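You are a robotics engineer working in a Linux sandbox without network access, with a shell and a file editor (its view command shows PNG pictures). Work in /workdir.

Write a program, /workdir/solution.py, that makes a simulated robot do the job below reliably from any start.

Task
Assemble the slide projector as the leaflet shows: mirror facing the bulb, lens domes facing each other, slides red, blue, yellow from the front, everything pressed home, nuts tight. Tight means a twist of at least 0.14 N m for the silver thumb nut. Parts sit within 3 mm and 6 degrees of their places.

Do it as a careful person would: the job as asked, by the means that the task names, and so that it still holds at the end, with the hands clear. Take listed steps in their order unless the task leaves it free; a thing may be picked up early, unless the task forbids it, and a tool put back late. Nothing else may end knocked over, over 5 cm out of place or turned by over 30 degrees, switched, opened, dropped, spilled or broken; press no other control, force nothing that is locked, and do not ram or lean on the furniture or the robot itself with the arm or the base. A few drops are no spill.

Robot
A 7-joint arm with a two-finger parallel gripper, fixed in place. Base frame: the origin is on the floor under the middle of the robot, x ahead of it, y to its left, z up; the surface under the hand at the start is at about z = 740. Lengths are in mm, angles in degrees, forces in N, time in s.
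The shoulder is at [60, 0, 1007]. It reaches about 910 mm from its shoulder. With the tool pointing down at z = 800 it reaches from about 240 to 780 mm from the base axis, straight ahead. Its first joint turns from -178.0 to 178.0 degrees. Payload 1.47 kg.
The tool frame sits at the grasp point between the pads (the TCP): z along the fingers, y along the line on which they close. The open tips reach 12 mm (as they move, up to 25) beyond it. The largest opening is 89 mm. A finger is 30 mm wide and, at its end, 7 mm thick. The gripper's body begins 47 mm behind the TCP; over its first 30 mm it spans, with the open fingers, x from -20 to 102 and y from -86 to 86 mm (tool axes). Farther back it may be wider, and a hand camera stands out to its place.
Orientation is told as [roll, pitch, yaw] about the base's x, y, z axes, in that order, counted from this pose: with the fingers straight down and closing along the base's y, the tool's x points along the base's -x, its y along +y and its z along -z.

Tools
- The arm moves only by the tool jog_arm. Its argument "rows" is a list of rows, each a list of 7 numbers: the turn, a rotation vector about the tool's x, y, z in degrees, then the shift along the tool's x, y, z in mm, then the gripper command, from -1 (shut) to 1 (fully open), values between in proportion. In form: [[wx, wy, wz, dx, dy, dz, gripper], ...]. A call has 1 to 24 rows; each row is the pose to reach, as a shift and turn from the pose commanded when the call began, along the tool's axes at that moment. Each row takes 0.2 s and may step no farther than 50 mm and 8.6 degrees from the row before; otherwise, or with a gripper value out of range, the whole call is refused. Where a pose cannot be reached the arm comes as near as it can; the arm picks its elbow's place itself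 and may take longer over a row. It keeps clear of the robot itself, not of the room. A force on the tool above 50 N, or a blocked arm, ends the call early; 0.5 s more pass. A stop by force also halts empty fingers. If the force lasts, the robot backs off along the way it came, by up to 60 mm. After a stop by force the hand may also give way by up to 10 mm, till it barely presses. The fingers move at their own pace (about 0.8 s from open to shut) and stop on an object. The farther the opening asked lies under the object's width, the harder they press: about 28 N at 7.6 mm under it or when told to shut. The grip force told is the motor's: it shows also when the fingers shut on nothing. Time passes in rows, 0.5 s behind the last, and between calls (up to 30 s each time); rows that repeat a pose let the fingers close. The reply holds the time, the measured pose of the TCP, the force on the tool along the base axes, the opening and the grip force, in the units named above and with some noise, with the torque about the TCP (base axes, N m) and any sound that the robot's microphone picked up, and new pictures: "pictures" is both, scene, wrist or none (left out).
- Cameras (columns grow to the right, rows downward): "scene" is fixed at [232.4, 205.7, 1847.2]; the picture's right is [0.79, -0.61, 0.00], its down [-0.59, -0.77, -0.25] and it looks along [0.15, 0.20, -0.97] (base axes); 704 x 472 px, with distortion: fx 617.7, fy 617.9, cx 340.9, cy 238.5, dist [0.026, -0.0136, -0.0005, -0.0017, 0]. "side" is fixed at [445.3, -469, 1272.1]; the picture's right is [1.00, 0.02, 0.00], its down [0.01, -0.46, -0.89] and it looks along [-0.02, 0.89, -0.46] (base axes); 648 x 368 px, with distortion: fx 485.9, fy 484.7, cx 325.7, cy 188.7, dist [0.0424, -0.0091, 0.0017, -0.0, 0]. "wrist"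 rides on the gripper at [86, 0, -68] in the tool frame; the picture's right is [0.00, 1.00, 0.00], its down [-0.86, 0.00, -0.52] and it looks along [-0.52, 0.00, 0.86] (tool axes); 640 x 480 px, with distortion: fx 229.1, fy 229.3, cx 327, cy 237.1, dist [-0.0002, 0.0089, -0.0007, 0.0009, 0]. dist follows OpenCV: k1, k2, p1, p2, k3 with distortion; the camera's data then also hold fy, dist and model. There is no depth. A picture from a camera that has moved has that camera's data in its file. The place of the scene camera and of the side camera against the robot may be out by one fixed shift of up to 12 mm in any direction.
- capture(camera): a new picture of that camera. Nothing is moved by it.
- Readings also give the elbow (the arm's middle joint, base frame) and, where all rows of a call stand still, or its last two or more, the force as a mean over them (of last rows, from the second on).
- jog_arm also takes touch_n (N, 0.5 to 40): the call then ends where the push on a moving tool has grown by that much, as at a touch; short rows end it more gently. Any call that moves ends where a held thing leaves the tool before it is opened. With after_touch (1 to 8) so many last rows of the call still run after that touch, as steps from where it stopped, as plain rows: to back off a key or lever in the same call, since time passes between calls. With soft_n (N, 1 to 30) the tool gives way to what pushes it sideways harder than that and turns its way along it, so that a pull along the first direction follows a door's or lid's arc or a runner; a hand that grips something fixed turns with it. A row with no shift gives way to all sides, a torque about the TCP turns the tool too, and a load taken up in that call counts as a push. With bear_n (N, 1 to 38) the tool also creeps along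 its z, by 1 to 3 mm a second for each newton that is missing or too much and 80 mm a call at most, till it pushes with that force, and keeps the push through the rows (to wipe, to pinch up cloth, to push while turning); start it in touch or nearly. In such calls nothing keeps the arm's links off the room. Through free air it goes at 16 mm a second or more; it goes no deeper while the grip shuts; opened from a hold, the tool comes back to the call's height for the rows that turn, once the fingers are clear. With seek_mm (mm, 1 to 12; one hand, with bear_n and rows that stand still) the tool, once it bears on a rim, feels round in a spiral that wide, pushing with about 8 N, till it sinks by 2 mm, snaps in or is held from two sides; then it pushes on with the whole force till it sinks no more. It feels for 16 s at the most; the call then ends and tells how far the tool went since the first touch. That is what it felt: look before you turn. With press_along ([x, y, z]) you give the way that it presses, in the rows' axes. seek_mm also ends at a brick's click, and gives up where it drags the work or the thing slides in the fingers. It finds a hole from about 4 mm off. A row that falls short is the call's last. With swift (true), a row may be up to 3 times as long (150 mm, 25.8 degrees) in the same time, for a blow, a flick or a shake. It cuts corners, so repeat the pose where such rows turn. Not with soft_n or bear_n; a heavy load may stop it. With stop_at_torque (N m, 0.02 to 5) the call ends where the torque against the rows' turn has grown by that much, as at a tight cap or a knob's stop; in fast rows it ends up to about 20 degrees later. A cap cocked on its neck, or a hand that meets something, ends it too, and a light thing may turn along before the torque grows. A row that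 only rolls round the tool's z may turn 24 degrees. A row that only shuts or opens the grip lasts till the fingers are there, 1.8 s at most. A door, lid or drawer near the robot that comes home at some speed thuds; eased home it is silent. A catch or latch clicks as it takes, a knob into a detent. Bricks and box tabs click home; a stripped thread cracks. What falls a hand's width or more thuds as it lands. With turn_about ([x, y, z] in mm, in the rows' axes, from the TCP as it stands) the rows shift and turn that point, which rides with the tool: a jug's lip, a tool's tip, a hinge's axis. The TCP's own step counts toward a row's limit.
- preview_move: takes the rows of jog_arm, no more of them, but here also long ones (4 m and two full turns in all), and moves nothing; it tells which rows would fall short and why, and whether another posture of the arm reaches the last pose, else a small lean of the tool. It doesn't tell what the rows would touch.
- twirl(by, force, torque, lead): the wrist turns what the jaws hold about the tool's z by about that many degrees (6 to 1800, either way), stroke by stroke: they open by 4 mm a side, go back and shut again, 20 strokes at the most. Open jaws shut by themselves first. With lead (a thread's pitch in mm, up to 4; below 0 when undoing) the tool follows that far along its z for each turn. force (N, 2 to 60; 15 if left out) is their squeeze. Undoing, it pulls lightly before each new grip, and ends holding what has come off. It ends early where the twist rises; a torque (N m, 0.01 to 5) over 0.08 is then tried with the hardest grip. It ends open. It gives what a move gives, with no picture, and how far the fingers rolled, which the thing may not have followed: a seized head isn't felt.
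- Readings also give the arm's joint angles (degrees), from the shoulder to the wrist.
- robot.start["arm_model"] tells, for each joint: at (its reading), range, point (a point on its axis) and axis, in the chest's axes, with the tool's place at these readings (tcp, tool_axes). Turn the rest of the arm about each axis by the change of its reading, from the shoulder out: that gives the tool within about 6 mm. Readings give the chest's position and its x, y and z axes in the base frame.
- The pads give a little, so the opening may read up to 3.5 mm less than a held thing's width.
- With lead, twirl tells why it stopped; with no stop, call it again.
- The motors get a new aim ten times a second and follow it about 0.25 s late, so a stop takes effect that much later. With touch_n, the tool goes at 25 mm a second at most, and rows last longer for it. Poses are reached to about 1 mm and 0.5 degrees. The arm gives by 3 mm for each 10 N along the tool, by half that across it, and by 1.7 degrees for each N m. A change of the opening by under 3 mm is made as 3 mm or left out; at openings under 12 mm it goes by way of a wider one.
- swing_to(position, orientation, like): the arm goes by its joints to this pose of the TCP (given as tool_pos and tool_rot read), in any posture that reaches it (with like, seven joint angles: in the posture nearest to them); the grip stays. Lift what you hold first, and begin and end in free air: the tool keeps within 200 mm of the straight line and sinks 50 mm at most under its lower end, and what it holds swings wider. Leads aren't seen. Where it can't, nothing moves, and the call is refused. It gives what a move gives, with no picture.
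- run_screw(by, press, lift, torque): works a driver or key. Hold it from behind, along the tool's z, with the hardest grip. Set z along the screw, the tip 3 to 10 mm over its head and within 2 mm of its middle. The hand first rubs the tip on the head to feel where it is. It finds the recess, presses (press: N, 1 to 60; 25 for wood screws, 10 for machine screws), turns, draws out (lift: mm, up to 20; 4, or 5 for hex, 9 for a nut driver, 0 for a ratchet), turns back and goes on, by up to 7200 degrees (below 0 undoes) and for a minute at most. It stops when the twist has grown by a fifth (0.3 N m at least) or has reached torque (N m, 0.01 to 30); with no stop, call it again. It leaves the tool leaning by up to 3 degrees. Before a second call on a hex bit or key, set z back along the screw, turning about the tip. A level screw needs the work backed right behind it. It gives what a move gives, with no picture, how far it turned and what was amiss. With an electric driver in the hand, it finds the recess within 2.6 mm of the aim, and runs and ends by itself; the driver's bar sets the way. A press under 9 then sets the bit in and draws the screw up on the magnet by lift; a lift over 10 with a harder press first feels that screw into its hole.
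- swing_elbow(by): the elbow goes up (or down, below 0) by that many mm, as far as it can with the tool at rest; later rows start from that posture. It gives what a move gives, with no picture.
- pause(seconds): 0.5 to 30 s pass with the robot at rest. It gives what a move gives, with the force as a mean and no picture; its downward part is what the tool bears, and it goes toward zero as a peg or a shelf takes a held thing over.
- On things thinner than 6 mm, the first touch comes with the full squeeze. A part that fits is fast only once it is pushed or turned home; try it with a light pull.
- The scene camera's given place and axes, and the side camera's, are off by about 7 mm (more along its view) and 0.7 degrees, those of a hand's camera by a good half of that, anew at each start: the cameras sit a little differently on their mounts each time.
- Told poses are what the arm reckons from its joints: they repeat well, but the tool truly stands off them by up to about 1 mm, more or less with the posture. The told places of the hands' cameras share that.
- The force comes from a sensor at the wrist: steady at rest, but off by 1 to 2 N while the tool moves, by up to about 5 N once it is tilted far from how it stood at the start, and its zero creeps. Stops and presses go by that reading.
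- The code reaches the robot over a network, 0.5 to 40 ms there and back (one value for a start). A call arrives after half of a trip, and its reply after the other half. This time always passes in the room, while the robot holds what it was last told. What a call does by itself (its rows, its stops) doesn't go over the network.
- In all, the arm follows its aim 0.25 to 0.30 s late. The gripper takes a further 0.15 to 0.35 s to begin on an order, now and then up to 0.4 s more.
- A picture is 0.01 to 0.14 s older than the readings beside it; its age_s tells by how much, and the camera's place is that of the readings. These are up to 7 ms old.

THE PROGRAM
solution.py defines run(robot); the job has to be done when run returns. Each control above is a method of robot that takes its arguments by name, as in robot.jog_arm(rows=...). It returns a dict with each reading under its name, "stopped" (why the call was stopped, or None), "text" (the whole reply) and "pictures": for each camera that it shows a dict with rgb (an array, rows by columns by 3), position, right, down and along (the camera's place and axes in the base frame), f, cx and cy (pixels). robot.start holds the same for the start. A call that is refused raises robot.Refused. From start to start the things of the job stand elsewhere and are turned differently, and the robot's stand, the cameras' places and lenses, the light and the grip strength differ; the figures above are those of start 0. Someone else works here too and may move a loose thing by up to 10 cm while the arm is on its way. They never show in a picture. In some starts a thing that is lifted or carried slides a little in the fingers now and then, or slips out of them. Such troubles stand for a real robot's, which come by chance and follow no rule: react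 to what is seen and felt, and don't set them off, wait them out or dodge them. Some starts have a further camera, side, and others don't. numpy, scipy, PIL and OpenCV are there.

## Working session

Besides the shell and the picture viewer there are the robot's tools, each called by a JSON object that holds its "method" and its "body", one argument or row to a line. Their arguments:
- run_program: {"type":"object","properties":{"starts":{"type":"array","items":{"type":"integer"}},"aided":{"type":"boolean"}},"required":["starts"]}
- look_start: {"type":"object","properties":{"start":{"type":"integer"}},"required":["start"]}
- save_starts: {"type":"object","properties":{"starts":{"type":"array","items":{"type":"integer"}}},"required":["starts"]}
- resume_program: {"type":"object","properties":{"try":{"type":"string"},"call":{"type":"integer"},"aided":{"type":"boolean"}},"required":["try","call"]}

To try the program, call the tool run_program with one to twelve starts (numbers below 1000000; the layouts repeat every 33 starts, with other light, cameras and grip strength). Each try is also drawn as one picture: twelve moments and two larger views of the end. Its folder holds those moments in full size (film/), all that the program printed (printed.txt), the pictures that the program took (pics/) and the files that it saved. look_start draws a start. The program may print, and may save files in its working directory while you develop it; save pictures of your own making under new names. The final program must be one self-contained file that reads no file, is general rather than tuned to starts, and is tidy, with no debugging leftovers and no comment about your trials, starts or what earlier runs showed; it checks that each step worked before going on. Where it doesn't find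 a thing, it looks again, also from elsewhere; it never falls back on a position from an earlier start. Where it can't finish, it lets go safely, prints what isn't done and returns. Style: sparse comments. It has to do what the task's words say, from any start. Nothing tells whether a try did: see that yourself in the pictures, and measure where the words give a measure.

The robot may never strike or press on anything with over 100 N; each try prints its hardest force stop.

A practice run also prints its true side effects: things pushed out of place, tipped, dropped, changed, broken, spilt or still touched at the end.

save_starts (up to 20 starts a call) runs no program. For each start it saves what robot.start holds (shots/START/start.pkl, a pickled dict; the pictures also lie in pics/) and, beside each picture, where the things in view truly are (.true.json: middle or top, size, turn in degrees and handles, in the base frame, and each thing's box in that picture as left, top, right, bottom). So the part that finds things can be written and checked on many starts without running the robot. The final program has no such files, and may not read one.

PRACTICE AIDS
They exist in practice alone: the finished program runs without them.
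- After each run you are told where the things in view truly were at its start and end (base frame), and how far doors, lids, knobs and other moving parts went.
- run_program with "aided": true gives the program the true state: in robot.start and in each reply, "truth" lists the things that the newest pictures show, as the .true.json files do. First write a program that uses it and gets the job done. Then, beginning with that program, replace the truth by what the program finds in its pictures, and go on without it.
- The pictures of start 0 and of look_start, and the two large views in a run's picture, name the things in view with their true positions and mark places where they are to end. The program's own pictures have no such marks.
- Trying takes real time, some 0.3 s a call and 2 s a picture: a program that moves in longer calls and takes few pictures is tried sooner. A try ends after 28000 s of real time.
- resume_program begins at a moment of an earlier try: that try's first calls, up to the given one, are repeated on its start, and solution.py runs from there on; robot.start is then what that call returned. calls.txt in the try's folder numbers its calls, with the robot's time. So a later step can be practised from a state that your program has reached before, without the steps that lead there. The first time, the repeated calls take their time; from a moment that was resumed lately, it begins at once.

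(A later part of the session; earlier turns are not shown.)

```bash
cd /workdir && cat src/a_geom.py src/b_models.py
```

```text
"""Assembles the slide projector.

Every part has a solid model that is fitted to the hand camera's pictures.
Grips are chosen by reach and clearance, and each part is pushed home by feel.
Lengths are in mm, angles in degrees, forces in N.
"""
import itertools
from functools import cached_property, lru_cache

import cv2
import numpy as np
from scipy.spatial import ConvexHull, cKDTree
from scipy.spatial.transform import Rotation

X, Y, Z = np.eye(3)
norm = np.linalg.norm
CUBE = np.array(list(itertools.product((-1, 1), repeat=3)))
LATTICE = np.array(list(itertools.product((-1, 0, 1), repeat=3)))
TABLE_Z, BED_Z = 740, 758


# ---------------------------------------------------------------- poses

def rot(axis, angle):
    return cv2.Rodrigues(np.asarray(axis, float) * np.radians(angle))[0]


def rotvec(R):
    return Rotation.from_matrix(R).as_rotvec(degrees=True)


def pose(p=(0, 0, 0), R=None):
    T = np.eye(4)
    T[:3, 3] = p
    if R is not None:
        T[:3, :3] = R
    return T


def twist(change):
    return pose(change[:3], rot(change[3:], 1))


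def untwist(T):
    return np.r_[T[:3, 3], rotvec(T[:3, :3])]


def inv(T):
    return pose(-T[:3, :3].T @ T[:3, 3], T[:3, :3].T)


def apply(T, points):
    return np.asarray(points, float) @ T[:3, :3].T + T[:3, 3]


def shifted(T, by):
    return pose(by) @ T


def turned(T, R, about):
    return pose(about + R @ (T[:3, 3] - about), R @ T[:3, :3])


def unit(v):
    return v / np.maximum(norm(v, axis=-1, keepdims=True), 1e-9)


def heading(v):
    return np.degrees(np.arctan2(v[..., 1], v[..., 0]))


def wrap(angle):
    return (angle + 180) % 360 - 180


def angle_between(a, b):
    return np.degrees(np.arccos(np.clip(unit(a) @ unit(b), -1, 1)))


def aligning(a, b):
    """The smallest rotation that takes direction a to direction b."""
    return rot(unit(np.cross(a, b)), angle_between(a, b))


def orthonormal(M):
    u, _, v = np.linalg.svd(M)
    return u @ v


# ---------------------------------------------------------------- solid models

# Colour of a top face, and how much darker and brighter the material may look.
MATERIALS = {
    'table': ((78, 97, 81), 0.45, 1.4),
    'wood': ((165, 143, 106), 0.45, 1.3),
    'rack': ((135, 104, 70), 0.4, 1.25),
    'iron': ((66, 74, 70), 0.25, 1.35),
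    'black': ((43, 42, 41), 0.15, 1.7),
    'steel': ((160, 160, 157), 0.5, 1.7),
    'cream': ((180, 170, 141), 0.55, 1.3),
    'brass': ((128, 94, 32), 0.4, 2.0),
    'maroon': ((90, 40, 35), 0.45, 1.4),
    'green': ((47, 108, 70), 0.45, 1.4),
    'red': ((142, 42, 32), 0.45, 1.4),
    'blue': ((48, 74, 130), 0.4, 1.4),
    'yellow': ((175, 138, 36), 0.5, 1.35),
    'paper': ((140, 137, 126), 0.55, 1.5),
    'glass': ((128, 129, 112), 0.55, 1.3),
    'hole': ((46, 35, 22), 0.1, 2.0),
}
MATERIAL = {name: i for i, name in enumerate(MATERIALS)}
COLOURS = np.array([m[0] for m in MATERIALS.values()], float)


def solid(material, x, y, z, axis=-1, edges=True):
    """A box, or the cylinder along `axis` inside it. A lone number is a half size."""
    span = np.array([sorted(s) if np.ndim(s) else (-s, s) for s in (x, y, z)], float)
    return span.mean(1), np.diff(span)[:, 0] / 2, axis, MATERIAL[material], edges


def rod(material, radius, z, x=0, y=0, edges=True):
    return solid(material, (x - radius, x + radius), (y - radius, y + radius), z, 2, edges)


def spread(half, step):
    n = max(1, int(round(2 * half / step)))
    return ((np.arange(n) + 0.5) / n * 2 - 1) * half


class Shape:
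    def __init__(self, solids, step=3.0):
        self.centre, self.half, self.axis, self.material, self.crisp = map(np.array, zip(*solids))
        self.step = step
        self.round = np.flatnonzero(self.axis >= 0)
        self.radial = 1 - np.eye(3)[self.axis[self.round]]
        self.radius = (self.half[self.round] * self.radial).max(1, initial=0)
        low, high = (self.centre - self.half).min(0), (self.centre + self.half).max(0)
        self.middle, self.size = (low + high) / 2, high - low
        self.reach = norm(self.size) / 2

    def depths(self, points):
        """Signed distance of each point from each solid."""
        rel = points[:, None] - self.centre
        q = np.abs(rel) - self.half
        out = norm(np.maximum(q, 0), axis=2) + np.minimum(q.max(2), 0)
        if len(self.round):
            side = norm(rel[:, self.round] * self.radial, axis=2) - self.radius
            end = (q[:, self.round] * (1 - self.radial)).sum(2)
            out[:, self.round] = (np.hypot(np.maximum(side, 0), np.maximum(end, 0))
                                  + np.minimum(np.maximum(side, end), 0))
        return out

    def cast(self, origin, rays):
        """Where rays from one origin first hit: ray parameter, material and normal."""
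        rel = origin - self.centre
        slope = 1 / np.where(np.abs(rays) < 1e-9, 1e-9, rays)
        near, far = 0, np.inf
        for k in range(3):
            mid = -slope[:, k, None] * rel[:, k]
            half = np.abs(slope[:, k, None]) * self.half[:, k]
            near, far = np.maximum(near, mid - half), np.minimum(far, mid + half)
        if len(self.round):
            flat = rel[self.round] * self.radial
            a, b = rays ** 2 @ self.radial.T + 1e-12, rays @ flat.T
            disc = b * b - a * ((flat ** 2).sum(1) - self.radius ** 2)
            root = np.where(disc > 0, np.sqrt(np.abs(disc)), -np.inf)
            near[:, self.round] = np.maximum(near[:, self.round], (-b - root) / a)
            far[:, self.round] = np.minimum(far[:, self.round], (root - b) / a)
        near[near >= far] = np.inf
        i = near.argmin(1)
        t = near[np.arange(len(rays)), i]
        local = (rel[i] + np.minimum(t, 1e3)[:, None] * rays) / self.half[i]
        face = np.eye(3)[np.abs(local).argmax(1)]
        mantle = (self.axis[i] >= 0) & (np.abs(local[np.arange(len(i)), self.axis[i]]) < 0.999)
        face[mantle] = 1 - np.eye(3)[self.axis[i][mantle]]
        return t, self.material[i], unit(face * local)

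    def rim(self, i, step):
        n = max(8, int(2 * np.pi * self.half[i, self.axis[i] - 1] / step))
        angles = np.arange(n) * 2 * np.pi / n
        return np.roll(np.c_[0 * angles, np.cos(angles), np.sin(angles)], self.axis[i], 1)

    @cached_property
    def creases(self):
        """Points on the outer edges: place, tangent, outward direction and solid."""
        rows = []
        for i in np.flatnonzero(self.crisp):
            c, h, axes = self.centre[i], self.half[i], np.eye(3)
            if self.axis[i] >= 0:
                for end, out in itertools.product((-1, 1), self.rim(i, self.step)):
                    along = end * axes[self.axis[i]]
                    rows.append((c + h * (along + out), along, out, i))
                continue
            for k, s, t in itertools.product(range(3), (-1, 1), (-1, 1)):
                a, b = s * axes[k - 1], t * axes[k - 2]
                if h[k] > 0.5:
                    rows += [(c + h * (a + b) + u * axes[k], a, b, i)
                             for u in spread(h[k], max(self.step, h[k] / 25))]
        P, A, B, owner = map(np.array, zip(*rows))
        keep = np.ones(len(P), bool)
        for s, t in ((1, 1), (1, -1), (-1, 1)):
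            keep &= self.depths(P + 0.02 * (s * A + t * B)).min(1) > 0
        return P[keep], np.cross(A, B)[keep], (A + B)[keep], owner[keep]

    def edges(self, eye):
        """The creases, and the cylinders' outlines as seen from `eye`."""
        rows = [self.creases]
        for i, radial, r in zip(self.round, self.radial, self.radius):
            to_eye = (eye - self.centre[i]) * radial
            along = 1 - radial
            length = self.half[i] @ along
            if self.crisp[i] and length > 1 and norm(to_eye) > r:
                u = spread(length, self.step)[:, None]
                for side in (-1, 1):
                    out = rot(along, side * np.degrees(np.arccos(r / norm(to_eye)))) @ unit(to_eye)
                    rows.append((self.centre[i] + r * out + u * along, along + 0 * u, out + 0 * u,
                                 np.full(len(u), i)))
        return [np.concatenate(column) for column in zip(*rows)]

    @cached_property
    def patches(self):
        """Points spread over what shows from outside, the lesser colours early: place, normal and material."""
        rng, rows = np.random.default_rng(0), []
        for direction in unit(rng.normal(size=(120, 3))):
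            eye = self.middle + 6 * self.reach * direction
            rays = self.middle + rng.uniform(-0.5, 0.5, (50, 3)) * self.size - eye
            t, material, normal = self.cast(eye, rays)
            hit = np.isfinite(t)
            rows.append((eye + t[hit, None] * rays[hit], normal[hit], material[hit]))
        columns = [np.concatenate(column) for column in zip(*rows)]
        share = np.bincount(columns[2])[columns[2]] / len(columns[2])
        order = np.argsort(rng.exponential(np.where(share > 0.08, share, 1) ** 0.5))
        return [column[order] for column in columns]

    @cached_property
    def skin(self):
        """Points all over the outer surface, for clearance checks."""
        step, rows = max(3.0, self.step), []
        for i, (c, h) in enumerate(zip(self.centre, self.half)):
            ticks = [np.linspace(-s, s, int(2 * s / step) + 2) for s in h]
            for k in range(3) if self.axis[i] < 0 else [self.axis[i]]:
                grid = np.meshgrid(*[t[[0, -1]] if j == k else t for j, t in enumerate(ticks)])
                rows.append(c + np.stack(grid, -1).reshape(-1, 3))
            if self.axis[i] >= 0:
                along = np.eye(3)[self.axis[i]]
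                rows += [c + h * self.rim(i, step) + u * along for u in ticks[self.axis[i]]]
        points = np.concatenate(rows)
        depth = np.concatenate([self.depths(p).min(1) for p in np.array_split(points, 20)])
        return points[np.abs(depth) < 0.01]

    @cached_property
    def corners(self):
        return self.skin[ConvexHull(self.skin).vertices]

    @cached_property
    def main(self):
        """The material that shows most."""
        return np.bincount(self.patches[2][self.patches[2] != MATERIAL['glass']]).argmax()


def capped(make, z):
    """A dark upright solid with a bright top."""
    return [make('iron', (z[0], z[1] - 0.6)), make('steel', (z[1] - 0.6, z[1]))]


def channels(material, x, y, gap, span, z):
    """Two upright U profiles around (x, y) that take a plate 2 * gap thick and 2 * span wide."""
    solids = []
    for side in (-1, 1):
        end = y + side * span
        solids.append(solid(material, (x - gap - 2.85, x + gap + 2.85), (end, end + side * 2.85), z))
        solids += [solid(material, (x + s * gap, x + s * (gap + 2.85)), (end - side * 4.3, end), z)
                   for s in (-1, 1)]
    return solids


MIRROR_X, REAR_LENS_X, FILTER_X, FRONT_LENS_X = -139, -69, -41, -13
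SOCKET_X, GATE_X, STUD_X, STUD_Y, PIN_X, PIN_Y = -104, 28, 93.9, 37, 140, -49
PLATE_RACKS = [(x, -85, 9) for x in (-95, -45, 5, 55)]
SLIDE_RACKS = [(x, -90, 9) for x in (-100, -60, -20)]
NUT_PEGS, STRAP_RACK = [(45, -95, 9), (98, -95, 9)], (0, -10, 17)
SLIDE_PITCH, CHIMNEY_X, LEAFLET_LEAN = 58, -28.2, 28
BOARD = solid('wood', 124.7, 134.7, (0, 9))


def bed_shape():
    solids = [solid('iron', 159.6, 67.8, (0, 18)), solid('black', (-151, -0.8), 35.5, (18, 23)),
              rod('cream', 11.4, (23, 39), SOCKET_X), rod('hole', 6.6, (39, 39.05), SOCKET_X),
              rod('brass', 6.8, (18, 23.5), PIN_X, PIN_Y), rod('steel', 2.6, (23.5, 34.7), PIN_X, PIN_Y),
              solid('iron', (80, 108), 28, (18, 28), edges=False)]
    for x in (MIRROR_X, REAR_LENS_X, FILTER_X, FRONT_LENS_X):
        solids += channels('black', x, 0, 4.4, 28.4, (23, 51.3))
        solids += channels('steel', x, 0, 4.4, 28.4, (51.3, 51.9))
    for s in (-1, 1):
        solids += capped(lambda m, z: solid(m, (GATE_X + s * 8.5, GATE_X + s * 11.3), 39.7, z), (18, 30.8))
        solids += capped(lambda m, z: solid(m, (GATE_X - 8.5, GATE_X + 8.5), (s * 30.7, s * 33.5), z), (18, 25.3))
        solids += capped(lambda m, z: rod(m, 6.4, z, STUD_X, s * STUD_Y), (18, 77.2))
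        solids.append(rod('steel', 2.9, (77.2, 95.8), STUD_X, s * STUD_Y))
        solids += [solid('iron', (80, 108), (s * y, s * 28), (y + 21, y + 28), edges=False) for y in (7, 14, 21, 27)]
    return Shape(solids)


def optics_board_shape():
    solids = [BOARD, rod('rack', 11.4, (9, 22.5), 102, -85)]
    for x, y, _ in PLATE_RACKS:
        solids += channels('rack', x, y, 5, 29, (9, 23))
    return Shape(solids, 4)


def slides_board_shape():
    solids = [BOARD, solid('rack', (15.5, 44.5), (76, 104), (9, 18), edges=False)]
    solids += channels('rack', -95, 45, 9, 31, (9, 20))
    solids += [solid('rack', 19.8, (y - 3.8, y + 3.8), (9, 17)) for y in (-30, 10)]
    solids += [rod('rack', 2.2, (9, 17), x, y, edges=False) for x, y, _ in NUT_PEGS]
    for x, y, _ in SLIDE_RACKS:
        solids += channels('rack', x, y, 2, 25.8, (9, 22.5))
    return Shape(solids, 4)


def leaflet_shape():
    slope = np.tan(np.radians(LEAFLET_LEAN))
    sheet = [solid('paper', (slope * z, slope * z + 7), 212, (z, z + 11), edges=False) for z in range(2, 270, 11)]
    return Shape([solid('paper', (0, 190), 212, (0, 2))] + sheet, 8)


def plate_shape(material, faces, dome=()):
    """A framed glass standing on the origin; its mirror side or dome looks along +x."""
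    solids = [solid(material, 3.8, 27.8, (0, 59.8))]
    solids += [solid('glass', (s * 3.8, s * 3.85), 22, (8.4, 52.4), 0) for s in faces]
    solids += [solid('glass', (x - 2, x), r, (30 - r, 30 + r), 0, edges=False) for x, r in dome]
    return Shape(solids, 2)


def slide_shape(material):
    windows = [solid('glass', (s * 1.4, s * 1.45), 17, (13, 37), edges=False) for s in (-1, 1)]
    return Shape([solid(material, 1.4, 24.8, (0, 50))] + windows, 2)


def carrier_shape():
    solids = [solid('cream', 7.9, 29.7, (0, 13.5)), solid('cream', 7.9, 88.8, (13.5, 17))]
    for y in (-SLIDE_PITCH, 0, SLIDE_PITCH):
        solids += channels('cream', 0, y, 2.1, 25.5, (17, 43))
    return Shape(solids)


SHAPES = {
    'bed': bed_shape(),
    'board': Shape([BOARD], 4),
    'optics board': optics_board_shape(),
    'slides board': slides_board_shape(),
    'leaflet': leaflet_shape(),
    'hem': Shape([solid('paper', (0, 30), 210, (0, 2))], 8),
    'sheet': Shape([solid('paper', (0, 1), 210, (0, 297))], 8),
    'bulb': Shape([rod('brass', 6, (0, 11.5)), rod('brass', 9, (11.5, 17.9)), rod('cream', 11.65, (17.9, 49)),
                   rod('blue', 11.7, (49, 52)), rod('blue', 8, (52, 57), edges=False)], 1.5),
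    'knob': Shape([rod('cream', 13.1, (0, 18.1))], 1.5),
    'mirror': plate_shape('black', (1,)),
    'lens': plate_shape('brass', (-1, 1), ((5.85, 19), (7.85, 14), (9.85, 7))),
    'filter': plate_shape('green', (-1, 1)),
    'house': Shape([solid('maroon', 77, 38.1, (0, 76.7)), rod('maroon', 16.8, (76.7, 93.5), CHIMNEY_X),
                    rod('steel', 16.8, (93.5, 94.6), CHIMNEY_X), solid('black', (77, 77.1), 23, (12.7, 58.7), 0)]),
    'cowl': Shape([rod('black', 20.4, (0, 16)), rod('black', 12, (16, 20), edges=False)], 1.5),
    'barrel': Shape([rod('steel', 23.3, (-34.1, -22.5)), rod('black', 20.4, (-22.5, 6.6)),
                     rod('black', 24.9, (6.6, 34.1))], 2),
    'strap': Shape([solid('brass', 10.9, 45.9, (0, 7.9))]
                   + [rod('hole', 3.6, z, 0, y) for y in (-STUD_Y, STUD_Y) for z in ((7.9, 7.95), (-0.05, 0))], 1.5),
    'nut': Shape([rod('steel', 10.6, (3.8, 12.4)), rod('steel', 6, (0, 3.8), edges=False),
                  rod('hole', 3, (12.4, 12.45)), rod('hole', 3, (-0.05, 0))], 1.2),
    'carrier': carrier_shape(),
    'red slide': slide_shape('red'),
    'blue slide': slide_shape('blue'),
    'yellow slide': slide_shape('yellow'),
}
BOARDS = ('optics board', 'slides board')
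FIXTURES = BOARDS + ('board', 'bed', 'leaflet', 'hem')
ROUND = ('bulb', 'knob', 'cowl', 'barrel', 'nut 1', 'nut 2')
SLIDES = ('red slide', 'blue slide', 'yellow slide')
PLATES = ('mirror', 'lens 1', 'lens 2', 'filter') + SLIDES
TWO_WAY = ('filter', 'strap', 'carrier') + SLIDES
RACKS = {
    'optics board': [(PLATES[:4], PLATE_RACKS)],
    'slides board': [(SLIDES, SLIDE_RACKS), (('strap',), [STRAP_RACK])],
}
UPRIGHT, LYING, HALF_TURN = np.eye(3), rot(Y, 90), rot(Z, 180)
HOMES = {
    'bulb': ('optics board', [pose((102, -85, 11))]),
    'carrier': ('slides board', [pose((-95, 45, 9))]),
    'strap': ('slides board', [pose(STRAP_RACK)]),
    'nut': ('slides board', [pose(peg) for peg in NUT_PEGS]),
}
USUAL = {'bulb': [UPRIGHT, LYING], 'barrel': [LYING]}
FALLEN = {'barrel': [UPRIGHT, rot(Y, 180)], 'house': [rot(X, 90), rot(X, -90)], 'bulb': [], 'strap': [LYING],
          'mirror': [LYING, LYING.T], 'lens': [LYING, LYING.T], 'cowl': [LYING, rot(Y, 180)]}


def kind_of(name):
    return name.rstrip(' 12')


def attitudes(name, fallen=False):
    """The ways in which a part may rest."""
    return USUAL.get(name, [UPRIGHT]) + (FALLEN.get(kind_of(name), [LYING]) if fallen else [])


def shape_of(name):
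    return SHAPES[kind_of(name)]
```

```bash
cd /workdir && cat src/c_view.py
```

```text
# ---------------------------------------------------------------- pictures

FLAT = (30, 30, 0.2, 0.1, 0.1, 20)
RACKED = (2, 2, 0.3, 1, 1, 2)
STILL = (8, 8, 0.3, 0.8, 0.8, 6)
LOOSE = (30, 30, 4, 6, 6, 20)


def tip_length(width):
    """How far the finger tips reach beyond the TCP at an opening."""
    return np.sqrt(55 ** 2 - (width / 2 - 9) ** 2) - 30


def finger_solids(width):
    h, tip, solids = width / 2, tip_length(width), []
    for s in (-1, 1):
        solids += [solid('black', 15, (s * h, s * (h + 7)), (tip - 39, tip)),
                   solid('black', 8, (s * (h + 7), s * (h + 13)), (tip - 39, tip - 7)),
                   solid('black', 15, (s * h, s * (h + 17)), (tip - 70, tip - 39)),
                   solid('black', 10, (s * (h + 10), s * (h + 30)), (tip - 70, tip - 48)),
                   solid('black', 10, (s * (h + 10), s * (h + 42)), (tip - 88, tip - 60))]
    return solids


@lru_cache(None)
def hand_shape(width):
    return Shape(finger_solids(width) + [
        solid('black', 25, 52, (-90, -47)), solid('black', 38, 52, (-190, -90)), solid('black', 55, 55, (-320, -190)),
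        solid('black', (-57, -25), 22, (-120, -78)), solid('black', (68, 106), 18, (-92, -50)),
        solid('black', (35, 75), 18, (-125, -76))], 30)


class Body:
    """A shape at a pose. `play` is how far that pose may be off along and about the axes of `frame`."""

    def __init__(self, name, T, play=FLAT, frame=None, shape=None):
        self.name, self.T, self.play = name, T, np.array(play, float)
        self.shape = shape or shape_of(name)
        self.frame = pose(self.middle) if frame is None else frame
        self.guess, self.change = T, np.zeros(6)

    @property
    def middle(self):
        return apply(self.T, self.shape.middle)

    def nudge(self, change):
        self.change = self.change + change
        self.T = self.frame @ twist(self.change) @ inv(self.frame) @ self.guess


def to_lab(rgb):
    lab = cv2.cvtColor(np.clip(rgb / 255, 0, 1).astype(np.float32).reshape(-1, 1, 3), cv2.COLOR_RGB2Lab)
    return lab.reshape(rgb.shape) * np.float32([1, 1.3, 1.3])


def sample(image, uv):
    flat = uv.reshape(-1, 2)
    padded = np.zeros((len(flat) // 256 + 1, 256, 2), np.float32)
    padded.reshape(-1, 2)[:len(flat)] = flat
    values = cv2.remap(image, padded, None, cv2.INTER_LINEAR, borderMode=cv2.BORDER_REPLICATE)
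    return values.reshape(-1, *image.shape[2:])[:len(flat)].reshape(uv.shape[:-1] + image.shape[2:])


class Camera:
    """What is learnt about a camera: its offset from the told place, and the light it sees."""

    def __init__(self):
        self.offset, self.light = np.eye(4), np.ones(3)


class View:
    def __init__(self, picture, camera, tool=None, width=0):
        self.rgb, self.camera, self.tool, self.width = picture['rgb'], camera, tool, width
        self.picture = picture  # DEV
        axes = np.array([picture['right'], picture['down'], picture['along']]).T
        self.told = pose(picture['position'], orthonormal(axes))
        self.slack = np.eye(4)
        self.focal = np.array([picture['f'], picture.get('fy', picture['f'])])
        self.centre = np.array([picture['cx'], picture['cy']])
        self.dist = np.array(picture.get('dist', np.zeros(5)), float)

    @property
    def T(self):
        return self.told @ self.camera.offset @ self.slack

    @property
    def eye(self):
        return self.T[:3, 3]

    @cached_property
    def lab(self):
        return cv2.GaussianBlur(to_lab(self.rgb), (0, 0), 0.6)

    def project(self, points):
        local = apply(inv(self.T), points)
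        depth = np.maximum(local[..., 2], 1)
        x, y = np.clip(local[..., 0] / depth, -3, 3), np.clip(local[..., 1] / depth, -3, 3)
        k1, k2, p1, p2 = self.dist[:4]
        r2 = x * x + y * y
        scale = 1 + r2 * (k1 + r2 * k2) + 2 * (p1 * y + p2 * x)
        return np.stack([x * scale + p2 * r2, y * scale + p1 * r2], -1) * self.focal + self.centre, depth

    def rays(self, uv):
        flat = ((np.asarray(uv, float) - self.centre) / self.focal).reshape(-1, 1, 2)
        xy = cv2.undistortPoints(flat, np.eye(3), self.dist)[:, 0]
        return np.c_[xy, np.ones(len(xy))] @ self.T[:3, :3].T

    def on_plane(self, uv, z):
        rays = self.rays(uv)
        return self.eye + rays * ((z - self.eye[2]) / np.minimum(rays[:, 2], -1e-3))[:, None]

    @cached_property
    def clear(self):
        """1 where the picture is not covered by the hand."""
        h, w = self.rgb.shape[:2]
        mask = np.zeros((h, w), np.uint8)
        if self.tool is not None:
            for centre, half, *_ in finger_solids(self.width):
                uv = self.project(apply(self.tool, centre + CUBE * half))[0]
                cv2.fillConvexPoly(mask, cv2.convexHull(np.int32(np.round(uv))), 1)
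            mask = cv2.dilate(mask, np.ones((7, 7), np.uint8))
            mask[int(0.79 * h):] = 1
        mask[:4] = mask[-4:] = mask[:, :4] = mask[:, -4:] = 1
        return np.float32(1 - mask)

    def shows(self, body):
        return sample(self.clear, self.project(apply(body.T, body.shape.patches[0][:60]))[0]).mean() > 0.25

    def trace(self, targets, bodies, floor=TABLE_Z):
        """Casts rays at the targets: share of the way to the first hit, its material and shade."""
        rays = targets - self.eye
        t = np.where(rays[:, 2] < 0, (floor - 0.5 - self.eye[2]) / np.minimum(rays[:, 2], -1e-6), 1e6)
        material, up = np.full(len(rays), MATERIAL['table']), np.ones(len(rays))
        directions = unit(rays)
        for body in bodies:
            to_body = body.middle - self.eye
            along = directions @ to_body
            near = np.flatnonzero(to_body @ to_body - along * np.abs(along) < body.shape.reach ** 2)
            if len(near):
                hit, m, normal = body.shape.cast(apply(inv(body.T), self.eye), rays[near] @ body.T[:3, :3])
                first = hit < t[near]
                i = near[first]
                t[i], material[i], up[i] = hit[first], m[first], normal[first] @ body.T[2, :3]
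        return t, material, 0.68 + 0.32 * np.clip(up, -0.5, 1)


class Outline:
    """The edges of a body that show in a view, with the colours due on either side."""

    def __init__(self, body, view, others):
        self.body, self.view = body, view
        P, tangent, out, owner = body.shape.edges(apply(inv(body.T), view.eye))
        R, scene = body.T[:3, :3], [body] + [b for b in others if b.name != body.name]
        world = apply(body.T, P)
        uv, depth = view.project(world)
        across = np.cross(tangent @ R.T, unit(world - view.eye))
        keep = np.flatnonzero((sample(view.clear, uv) > 0.99) & (depth > 25) & (norm(across, axis=1) > 0.2))
        keep = keep[view.trace(world[keep] + 0.05 * out[keep] @ R.T, scene, TABLE_Z - 4)[0] > 1 - 1.0 / depth[keep]]
        self.points, self.tangent, self.owner = P[keep], tangent[keep], owner[keep]
        step = unit(across[keep]) * (depth[keep] / view.focal[0])[:, None]
        self.sides, colours = [], []
        for side in (-1, 1):
            _, material, shade = view.trace(world[keep] + side * 1.2 * step, scene)
            self.sides.append(material)
            colours.append(COLOURS[material] * shade[:, None])
        self.step = step @ R
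        self.change = to_lab(colours[1]) - to_lab(colours[0]) if len(keep) else np.zeros((0, 3))

    def locate(self):
        """Image places of the edge points, and the normals there."""
        view, T = self.view, self.body.T
        uv, _ = view.project(apply(T, self.points))
        along = unit(view.project(apply(T, self.points + 0.3 * self.tangent))[0] - uv)
        normal = along[:, ::-1] * (1, -1)
        side = ((view.project(apply(T, self.points + self.step))[0] - uv) * normal).sum(1)
        return uv, normal * np.where(side < 0, -1, 1)[:, None]

    def slopes(self, normal):
        """How the edge points move along their normals with the camera, the body and the view."""
        view, frame = self.view, self.body.frame
        world = apply(self.body.T, self.points)
        local = apply(inv(view.T), world)
        across = normal * view.focal / local[:, 2:]
        by_point = np.c_[across, -(across * local[:, :2]).sum(1) / local[:, 2]]
        by_camera = -np.c_[by_point, np.radians(np.cross(local, by_point))]
        by_point = by_point @ view.T[:3, :3].T @ frame[:3, :3]
        by_turn = np.radians(np.cross(apply(inv(frame), world) - self.body.change[:3], by_point))
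        return np.c_[by_camera, by_point, by_turn, by_camera]

    def measure(self, reach):
        """For each edge point: normal, distance in pixels to the picture's edge, and weight."""
        uv, normal = self.locate()
        offsets = np.arange(-reach - 1.5, reach + 1.6, 0.5)
        line = uv[:, None] + offsets[:, None] * normal[:, None]
        aside = normal[:, None, ::-1] * (1, -1)
        profile = sum(sample(self.view.lab, line + k * aside) for k in (-1, 0, 1)) / 3
        slope = profile[:, 2:] - profile[:, :-2]
        size = norm(slope, axis=2)
        signed = np.einsum('nkc,nc->nk', slope, unit(self.change))
        distinct = (self.sides[0] != self.sides[1]) & (norm(self.change, axis=1) > 8)
        response = np.where(distinct[:, None], size * np.clip(0.4 + signed / (size + 1e-6), 0, 1), 0.7 * size)
        mid, before, after = response[:, 1:-1], response[:, :-2], response[:, 2:]
        peaks = np.sqrt(mid) * ((mid >= before) & (mid > after)) * np.exp(-(offsets[2:-2] / reach) ** 2)
        n, k = np.arange(len(uv)), peaks.argmax(1)
        curve = np.minimum(before[n, k] + after[n, k] - 2 * mid[n, k], -1e-6)
        miss = offsets[2:-2][k] + np.clip(0.25 * (before[n, k] - after[n, k]) / curve, -0.25, 0.25)
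        strength = mid[n, k] * (peaks[n, k] > 0)
        return normal, miss, strength ** 2 / (strength ** 2 + 9)
```

```bash
cd /workdir && cat src/d_sight.py
```

```text
def fit(bodies, views, scene, reaches=(4, 3, 2, 1.5), calibrate=False):
    """Moves the bodies (and the camera's offset) until their edges lie on those in the pictures."""
    camera, first_view = views[0].camera, 6 + 6 * len(bodies)
    mount = (8, 8, 8, 1, 1, 1) if calibrate else (1e-3,) * 6
    slack = (0.25, 0.25, 0.25, 0.05, 0.05, 0.05) if len(views) > 1 else (1e-3,) * 6
    stiffness = np.concatenate([mount, *[b.play for b in bodies], *[slack] * len(views)]) ** -2.0
    scene = [b for b in scene if b.name not in [a.name for a in bodies]] + bodies
    for round_, reach in enumerate(reaches):
        if round_ % 2 == 0:
            outlines = [(i, k, Outline(body, view, scene))
                        for i, body in enumerate(bodies) for k, view in enumerate(views)]
        state = [untwist(camera.offset) * calibrate, *[b.change for b in bodies],
                 *[untwist(v.slack) * (len(views) > 1) for v in views]]
        found = []
        for i, k, outline in outlines:
            if len(outline.points) > 3:
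                normal, miss, weight = outline.measure(reach)
                columns = np.r_[0:6, 6 + 6 * i:12 + 6 * i, first_view + 6 * k:first_view + 6 * k + 6]
                found.append((columns, outline.slopes(normal), miss, weight))
        step = np.zeros(len(stiffness))
        for scale in (0.6, 0.35, 0.25):
            H, g = np.diag(stiffness), -stiffness * np.concatenate(state)
            for columns, J, miss, weight in found:
                weighted = J.T * weight / (1 + ((miss - J @ step[columns]) / (scale * reach)) ** 2) ** 2
                H[np.ix_(columns, columns)] += weighted @ J
                g[columns] += weighted @ miss
            step = np.linalg.solve(H, g)
        camera.offset = camera.offset @ twist(step[:6] * calibrate)
        for body, change in zip(bodies, step[6:].reshape(-1, 6)):
            body.nudge(change)
        for view, change in zip(views, step[first_view:].reshape(-1, 6)):
            view.slack = view.slack @ twist(change)


def agreement(body, views, scene):
    """The share of a body's edges that the pictures bear out."""
    hits = total = 0
    for view in views:
        outline = Outline(body, view, scene)
        if len(outline.points) > 3:
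            _, miss, weight = outline.measure(2.5)
            due = np.clip(norm(outline.change, axis=1) / 15, 0.2, 1) / norm(body.middle - view.eye)
            hits, total = hits + due @ (weight * np.exp(-(miss / 0.9) ** 2)), total + due.sum()
    return hits / (total + 0.06)


def best_fit(guesses, views, scene, lead=0.1):
    """Fits rival guesses by their edges alone and returns the best; the first has a lead."""
    for body in guesses:
        fit([body], views, scene, (6, 4, 3, 2, 1.5, 1.5))
        body.match = agreement(body, views, scene)
    return max(guesses, key=lambda body: body.match + lead * (body is guesses[0]))


def blur(image, sigma):
    small = cv2.resize(np.float32(image), None, fx=1 / 8, fy=1 / 8, interpolation=cv2.INTER_AREA)
    return cv2.resize(cv2.GaussianBlur(small, (0, 0), sigma / 8), image.shape[1::-1])


def table_points(view):
    """Points of the green table top that show in a view."""
    log = np.log(cv2.blur(view.rgb, (7, 7)) + 12.0)
    green = (log[..., 1] - 0.6 * log[..., 0] - 0.4 * log[..., 2]) * view.clear
    mask = np.uint8(green > np.quantile(green, 0.9) - 0.06)
    _, labels, stats, _ = cv2.connectedComponentsWithStats(cv2.erode(mask, np.ones((9, 9), np.uint8)))
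    large = (stats[labels, cv2.CC_STAT_AREA] > 0.2 * stats[1:, cv2.CC_STAT_AREA].max(initial=0)) & (labels > 0)
    points = view.on_plane(np.argwhere(large[::6, ::6])[:, ::-1] * 6, TABLE_Z)
    return points[norm(points[:, :2], axis=1) < 1150]


class Evidence:
    """For each pixel, how much better a material explains it than the known bodies do."""

    def __init__(self, view, known, table):
        self.view, self.maps = view, {}
        h, w = view.rgb.shape[:2]
        uv = np.mgrid[:h:2, :w:2][::-1].reshape(2, -1).T + 0.5
        ground = view.on_plane(uv, TABLE_Z)
        share, due, _ = view.trace(ground, known)
        self.depth = cv2.resize(np.float32(share * view.project(ground)[1]).reshape(h // 2, w // 2), (w, h))
        due[(due == MATERIAL['table']) & (inset(table, ground) < -3)] = -1
        self.due = due.reshape(h // 2, w // 2).repeat(2, 0).repeat(2, 1)
        rgb = cv2.GaussianBlur(np.float32(view.rgb), (0, 0), 0.7)
        self.lab = to_lab(rgb / self.light(rgb))
        self.usable = view.clear * cv2.erode(np.uint8((self.due >= 0) & (self.due != MATERIAL['paper'])), None, iterations=2)
        self.base = np.zeros((h, w), np.float32)
        for m in np.unique(due[due >= 0]):
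            here = self.due == m
            self.base[here] = self.misfit(m, self.lab[here]) * (1 if m <= MATERIAL['wood'] else 0.4)

    def light(self, rgb):
        """The light on the table and the boards, smoothed over the picture."""
        ratio = np.log((rgb + 3) / (COLOURS[self.due] + 3))
        usable = (self.due >= 0) & (self.due <= MATERIAL['wood']) & (self.view.clear > 0)
        if usable.sum() < 2000:
            return self.view.camera.light
        samples = ratio[usable][::16]
        tint = samples - samples.mean(1, keepdims=True)
        keys, index, counts = np.unique(np.round(tint[:, ::2] / 0.06), axis=0, return_inverse=True, return_counts=True)
        field = usual = np.median(samples[index == (counts * (norm(keys, axis=1) < 3.5)).argmax()], 0)
        for tolerance in (0.04, 0.035):
            off = cv2.blur(ratio - field, (5, 5))
            agree = usable & (off.std(2) < tolerance) & (np.abs(off.mean(2)) < 0.6)
            field = (blur(ratio * agree[..., None], 36) + 0.01 * usual) / (blur(agree, 36) + 0.01)[..., None]
        self.view.camera.light = np.exp(usual)
        return np.exp(field)

    @staticmethod
    def misfit(material, lab):
        colour, dark, bright = list(MATERIALS.values())[material]
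        curve = to_lab(np.geomspace(dark, bright, 12)[:, None] * colour)
        a, b = (np.interp(lab[..., 0], curve[:, 0], curve[:, k]) for k in (1, 2))
        beyond = lab[..., 0] - np.clip(lab[..., 0], curve[0, 0], curve[-1, 0])
        tolerance = 2.5 + 0.13 * np.hypot(a, b)
        error = ((lab[..., 1] - a) ** 2 + (lab[..., 2] - b) ** 2) / tolerance ** 2 + (beyond / 3) ** 2
        return np.float32(np.minimum(2 * np.log1p(error / 3), 5))

    def sight(self, points):
        """Where points show in the picture, and how much that counts; nothing if a known body hides them."""
        uv, depth = self.view.project(points)
        return uv, sample(self.usable, uv) * (sample(self.depth, uv) > depth - 12) * np.minimum(300 / depth, 2) ** 2

    def __getitem__(self, material):
        if material not in self.maps:
            self.maps[material] = np.clip(self.base - self.misfit(material, self.lab), -2, 3) * self.usable
        return self.maps[material]


def inset(polygon, points):
    """How far points lie inside a convex, counter-clockwise polygon."""
    inward = unit(np.roll(polygon, -1, 0) - polygon)[:, ::-1] * (-1, 1)
    return (points[..., :2] @ inward.T - (polygon * inward).sum(1)).min(-1)


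def colour_scores(shape, R, places, evidence, count=60, by_area=False):
    """How well a shape, turned by R, matches the colours at each of the places, and ends where they end."""
    points, normals, materials = shape.patches
    chosen = np.flatnonzero((by_area | (normals @ R[2] > -0.3)) & (materials != MATERIAL['glass']))[:count]
    points, normals, materials = places[:, None] + points[chosen] @ R.T, normals[chosen] @ R.T, materials[chosen]
    halo, outward = footprint(shape, R, 0 if by_area else count // 2)
    # Pale flanks take on the colour of the ground, so they tell little against a pose.
    floor = np.where(np.isin(materials, (MATERIAL['cream'], MATERIAL['steel'])) & (normals[:, 2] < 0.6), -0.3, -2)
    total = weight = spill = rim = 0
    for seen in evidence:
        to_eye = unit(seen.view.eye - places - R @ shape.middle)
        uv, counts = seen.sight(points)
        facing = np.maximum(to_eye @ normals.T, 0) * counts
        weight = weight + facing.sum(1)
        for m in np.unique(materials):
            these = materials == m
            total = total + (np.maximum(sample(seen[m], uv[:, these]), floor[these]) * facing[:, these]).sum(1)
        if not by_area:
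            uv, counts = seen.sight(places[:, None] + halo)
            facing = (to_eye @ outward.T > -0.05) * counts
            rim = rim + facing.sum(1)
            spill = spill + (np.maximum(sample(seen[shape.main], uv), 0) * facing).sum(1)
    return total if by_area else total / (weight + 0.15 * len(chosen)) - spill / (rim + 0.1 * len(halo))


def footprint(shape, R, count):
    """Points on the ground just around a shape, and the outward directions there."""
    corners = shape.corners @ R.T
    hull = cv2.convexHull(np.float32(corners[:, :2]))[:, 0]
    sides = np.roll(hull, -1, 0) - hull
    ends = np.cumsum(norm(sides, axis=1))
    along = (np.arange(count) + 0.5) / count * ends[-1]
    i = np.searchsorted(ends, along)
    outward = unit(sides[i])[:, ::-1] * (1, -1)
    points = hull[i] + sides[i] - unit(sides[i]) * (ends[i] - along)[:, None] + (3 + 0.04 * shape.reach) * outward
    return np.c_[points, np.full(count, corners[:, 2].min())], np.c_[outward, np.zeros(count)]


def rivals(body):
    """A body and, if its ends differ, the same body turned end for end."""
    T, kind = body.T, kind_of(body.name)
    if kind in ('barrel', 'bulb') and abs(T[2, 2]) < 0.7:
        turns = [rot(unit(Z - T[:3, 2] * T[2, 2]), 180)]
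    else:
        turns = [rot(T[:3, 2], 180)] * (kind == 'house')
    return [Body(body.name, turned(T, R, body.middle), body.play) for R in [UPRIGHT] + turns]


def jitters(body, by=4):
    """A body, and further starts around it for a fit that may stick at a wrong edge."""
    axes = rot(Z, heading(body.T[:3, np.abs(body.T[2, :3]).argmin()]))
    return [Body(body.name, shifted(body.T, by * axes @ way), body.play, body.frame) for way in (0 * X, X, -X, Y, -Y)]


def nearest_twin(body, last):
    """Of the poses in which a plate looks much as it does, the one least turned from its last."""
    flips = (UPRIGHT, HALF_TURN) if body.name in TWO_WAY or abs(body.T[2, 0]) < 0.7 else (UPRIGHT,)
    twins = [body.T @ turned(np.eye(4), flip @ rot(X, angle), body.shape.middle * Z)
             for flip in flips for angle in range(0, 360, 90 if body.name in SLIDES else 180)]
    return Body(body.name, min(twins, key=lambda T: norm(untwist(inv(last) @ T)[3:])))


def plausibility(body):
    """A bonus for resting level, the more so in the usual way."""
    return sum(0.04 * any(angle_between(R[2], body.T[2, :3]) < 1.5 for R in attitudes(body.name, fallen))
               for fallen in (False, True))


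class World:
    """Where the things were seen, what they sit on, and where grips and searches have failed."""

    def __init__(self, table, bodies=()):
        self.table, self.bodies = table, {body.name: body for body in bodies}
        self.hosts, self.snags, self.misses = {}, [], []

    def __getitem__(self, name):
        return self.bodies[name]

    def put(self, body):
        self.bodies[body.name] = body

    def carry(self, body):
        """Updates a body, and with it everything that sits on it."""
        change = body.T @ inv(self[body.name].T)
        for name, host in self.hosts.items():
            if host == body.name:
                self.carry(Body(name, change @ self[name].T))
        self.put(body)

    def without(self, *names):
        return [body for body in self.bodies.values() if body.name not in names]

    @property
    def boards(self):
        return [self[name] for name in BOARDS if name in self.bodies]

    @property
    def slabs(self):
        return [self[name] for name in BOARDS + ('bed',) if name in self.bodies]

    def ground(self, points, margin=0):
        """The height of the table, board or bed under each point."""
        height = np.full(points.shape[:-1], float(TABLE_Z))
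        for slab in self.slabs:
            over = np.abs(apply(inv(slab.T), points)) < slab.shape.half[0] + margin
            height[over[..., :2].all(-1)] = TABLE_Z + 2 * slab.shape.half[0, 2]
        return height

    def on_table(self, points, margin=0):
        """Which points lie over the open table or the boards."""
        inside = inset(self.table, points) > margin
        if 'leaflet' in self.bodies:
            local = apply(inv(self['leaflet'].T), points)
            inside &= (norm(points[..., :2], axis=-1) < 1010) & ((local[..., 0] < -8) | (np.abs(local[..., 1]) > 218))
        return inside

    def resting(self, name, R, place, level=None):
        """The pose of a part turned by R and let down with its middle over the place."""
        shape = shape_of(name)
        T = pose(np.r_[place[:2], 0] - R @ shape.middle, R)
        points = apply(T, shape.skin)
        return shifted(T, Z * ((level or self.ground(points)) - points[:, 2]).max())

    def settlings(self, name, T):
        """The ways in which a part near T may lie: level, or tipped over the edge of a board or the bed."""
        shape, R = shape_of(name), T[:3, :3]
        middle = apply(T, shape.middle)
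        levels = {float(self.ground(middle, margin)) for margin in (-6, 6)}
        bodies = [Body(name, self.resting(name, R, middle, level)) for level in levels]
        for slab, k in itertools.product(self.slabs, (0, 1)):
            local = apply(inv(slab.T), middle)
            beyond = np.abs(local[:2]) - slab.shape.half[0, :2]
            if -6 < beyond[k] < shape.reach and beyond[1 - k] < 10:
                hinge = np.cross(Z, slab.T[:3, k] * np.sign(local[k]))
                steepest = np.degrees(np.arctan(2 * slab.shape.half[0, 2] / shape.size.max())) * 2
                bodies += [Body(name, self.resting(name, rot(hinge, a) @ R, middle), LOOSE)
                           for a in (steepest / 2, steepest)]
        return bodies

    def tumbles(self, name, evidence, middle):
        """The poses around a point, in any attitude, that explain most of the colours there."""
        shape, rng = shape_of(name), np.random.default_rng(0)

        def placed(R, around, spacing):
            places = around + spacing * LATTICE
            places[:, 2] = np.maximum(places[:, 2], self.ground(places) - ((shape.corners - shape.middle) @ R[2]).min() - 5)
            scores = colour_scores(shape, R, places - R @ shape.middle, evidence, 200, True)
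            return scores.max(), R, places[scores.argmax()]

        found = [placed(R, middle, shape.reach / 4) for R in Rotation.random(400, random_state=rng).as_matrix()]
        for count, angle in ((24, 12), (16, 8), (10, 5), (6, 2.5)):
            found = sorted(found, key=lambda f: -f[0])[:count]
            for i, _ in itertools.product(range(count), range(10)):
                _, R, place = found[i]
                variant = placed(rot(rng.normal(size=3), angle) @ R, place, shape.reach * angle / 80)
                found[i] = max(found[i], variant, key=lambda f: f[0])
        return [Body(name, pose(place - R @ shape.middle, R), LOOSE) for _, R, place in found]

    def candidates(self, name, evidence, ways, around=0, radius=930, count=4):
        """The poses on the table at which the colours match a thing best."""
        shape = shape_of(name)
        step = float(np.clip(np.sort(shape.size)[1] / 4, 4, 20))
        ticks = [np.arange(low, high, step) for low, high in zip(self.table.min(0), self.table.max(0))]
        grid = np.stack(np.meshgrid(*ticks, [0.0]), -1)[:, :, 0]
        grid[..., 2] = TABLE_Z if name in FIXTURES else self.ground(grid)
        inside = self.on_table(grid) & (norm((grid - around)[..., :2], axis=2) < radius)
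        if not inside.any():
            return []
        points, _, materials = shape.patches
        core, found = points.mean(0), []
        for attitude in ways:
            lift = Z * (core @ attitude[2] - (shape.skin @ attitude[2]).min())
            sights, hint = [seen.sight(grid + lift) for seen in evidence], 0
            for m in np.flatnonzero(np.bincount(materials) > 0.12 * len(materials)):
                matches = sum(np.maximum(sample(seen[m], uv), 0) * counts for seen, (uv, counts) in zip(evidence, sights))
                offset = norm(((points[materials == m] - core) @ attitude.T)[:, :2], axis=1).mean()
                matches = cv2.GaussianBlur(matches / (0.5 + sum(counts for _, counts in sights)), (0, 0), 0.7 * offset / step)
                hint = hint + matches[inside] / (matches[inside].max() + 0.05)
            places = grid[inside][np.argsort(-hint)[:int(np.clip(16 * (shape.reach / step) ** 2, 800, 3000))]] + lift
            spins = name not in ROUND or abs(attitude[2, 2]) < 0.9
            turn = min(15, np.degrees(1.5 * step / shape.reach))
            for yaw in np.arange(0, 360, turn) if spins else [0]:
                R = rot(Z, yaw) @ attitude
                scores = colour_scores(shape, R, places - R @ core, evidence, 30)
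                found += [(scores[i], R, places[i], turn * spins) for i in np.argsort(-scores)[:12 if spins else 200]]
        picked, best = [], []
        for _, R, place, turn in sorted(found, key=lambda f: -f[0]):
            if len(best) < 3 * count and all(norm(place - p) > 0.5 * shape.reach or norm(rotvec(R @ Q.T)) > 40
                                             for Q, p in picked):
                picked.append((R, place))
                for share in (0.7, 0.7, 0.35, 0.18):
                    nearby = place + share * step * LATTICE[1::3]
                    turns = [rot(Z, a) @ R for a in {-share * turn, 0, share * turn}]
                    scores = np.array([colour_scores(shape, Q, nearby - Q @ core, evidence, 200) for Q in turns])
                    i, k = np.unravel_index(scores.argmax(), scores.shape)
                    R, place = turns[i], nearby[k]
                best.append((scores[i, k], pose(place - R @ core, R)))
        distinct = []
        for _, T in sorted(best, key=lambda b: -b[0]):
            if all(norm(untwist(inv(T) @ other) / (step, step, step, 15, 15, 15)) > 1 for other in distinct):
                distinct.append(T)
        return distinct[:count]

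    def judge(self, bodies, evidence, reaches=(5, 3, 2, 1.5), bonus=lambda body: 0):
        """Fits rival guesses at one thing and returns the best, with its score."""
        views = [seen.view for seen in evidence]
        for body in bodies:
            showing = [view for view in views if view.shows(body)] or views
            scene = self.without(body.name)
            fit([body], showing, scene, reaches)
            colour = colour_scores(body.shape, body.T[:3, :3], body.T[None, :3, 3], evidence, 200)[0]
            body.match = agreement(body, showing, scene)
            body.score = body.match + 0.25 * np.clip(colour, -2, 1.5)
            body.scores = colour, body.match  # DEV
        return max(bodies, key=lambda body: body.score + bonus(body))

    def evidence(self, views, *names):
        return [Evidence(view, self.without(*names), self.table) for view in views]

    def search(self, name, evidence, guesses=(), fallen=False, **region):
        """The best match for a loose part, resting level unless the pictures say otherwise."""
        ways = attitudes(name, fallen)
        board, homes = HOMES.get(kind_of(name), (None, []))
        bodies = [Body(name, self[board].T @ T, STILL) for T in homes] + list(guesses)
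        for some in [[R] for R in ways] if fallen else [ways]:
            for T in self.candidates(name, evidence, some, count=2 + len(some), **region):
                bodies += self.settlings(name, T)
        if not bodies:
            return None

        def bonus(body):
            return plausibility(body) - 0.2 * sum(norm(body.middle - p) < body.shape.reach / 2 for p in self.misses)

        widest = max(5, shape_of(name).reach / 6)
        best = self.judge(bodies, evidence, (widest, widest * 0.6, 4, 3, 2, 1.5), bonus)
        up = max((R[2] for R in ways), key=lambda up: up @ best.T[2, :3])
        level = self.settlings(name, turned(best.T, aligning(best.T[:3, :3] @ up, Z), best.middle))
        best = self.judge(jitters(best) + [Body(name, best.T, LOOSE)] + level, evidence, bonus=plausibility)
        return self.judge(rivals(best), evidence)

    def find_leaflet(self, evidence):
        """Finds the leaflet by its bottom edge; it faces the robot."""
        poses = [T if T[:2, 0] @ T[:2, 3] > 0 else T @ pose(30 * X, HALF_TURN)
                 for T in self.candidates('hem', evidence, [UPRIGHT], radius=np.inf)]
        self.put(self.judge([Body('leaflet', T) for T in poses], evidence, (8, 6, 4, 3)))
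        self.align_leaflet([seen.view for seen in evidence])

    def align_leaflet(self, views):
        """Shifts the leaflet until its slanting sides fit too."""
        T, lean = self['leaflet'].T, pose(Z, rot(Y, LEAFLET_LEAN))
        sheets = [Body('sheet', T @ pose((x, y, 0)) @ lean, FLAT, T) for x in (-9, 0, 9) for y in range(-72, 73, 12)]
        self.put(Body('leaflet', best_fit(sheets, views, self.without('leaflet'), 0).T @ inv(lean)))

    def find_bed(self, evidence, **region):
        poses = self.candidates('bed', evidence, [UPRIGHT], count=5, **region)
        guesses = [Body('bed', T @ pose(R=R)) for T in poses for R in (UPRIGHT, HALF_TURN)]
        return self.judge(guesses, evidence, (10, 6, 4, 3, 2, 1.5))

    def find_boards(self, views):
        """Finds both boards, and tells them apart by what stands in their racks."""
        for name in BOARDS:
            evidence = self.evidence(views, name)
            guesses = [Body(name, T @ pose(R=rot(Z, a)), shape=SHAPES['board'])
                       for T in self.candidates('board', evidence, [UPRIGHT]) for a in (0, 90)]
            self.put(self.judge(guesses, evidence, (12, 8, 5, 3, 2, 1.5)))
        evidence, wobble = self.evidence(views), np.mgrid[-8:9:4, -8:9:8, :1].reshape(3, -1).T

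        def stock(board, T):
            return sum(max(colour_scores(shape_of(name), T[:3, :3], apply(T, rack + wobble), evidence).max()
                           for name in names) for names, racks in RACKS[board] for rack in np.array(racks))

        turns = [[board.T @ pose(R=rot(Z, a)) for a in (0, 90, 180, 270)] for board in self.boards]
        scores = np.array([[[stock(name, T) for T in poses] for name in BOARDS] for poses in turns])
        order = max(((0, 1), (1, 0)), key=lambda o: scores[(0, 1), o].max(1).sum())
        for i, k in enumerate(order):
            self.put(Body(BOARDS[k], turns[i][scores[i, k].argmax()]))
        fit(self.boards, views, self.without(), (12, 8, 5, 3))
        corners = [apply(board.T, 1.1 * board.shape.corners)[:, :2] for board in self.boards]
        self.table = cv2.convexHull(np.float32(np.concatenate([self.table] + corners)))[:, 0]

    def find_racked(self, evidence):
        """Shares out the racks among the plates, slides and strap that stand in them."""
        for board in self.boards:
            for names, racks in RACKS[board.name]:
                poses = [board.T @ pose(rack) for rack in racks]
                scores = np.array([[colour_scores(shape_of(name), T[:3, :3], T[None, :3, 3], evidence, 200)[0]
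                                    for T in poses] for name in names])
                order = max(itertools.permutations(range(len(names))), key=lambda o: scores[range(len(o)), o].sum())
                for name, k in zip(names, order):
                    self.put(Body(name, poses[k], RACKED))
```

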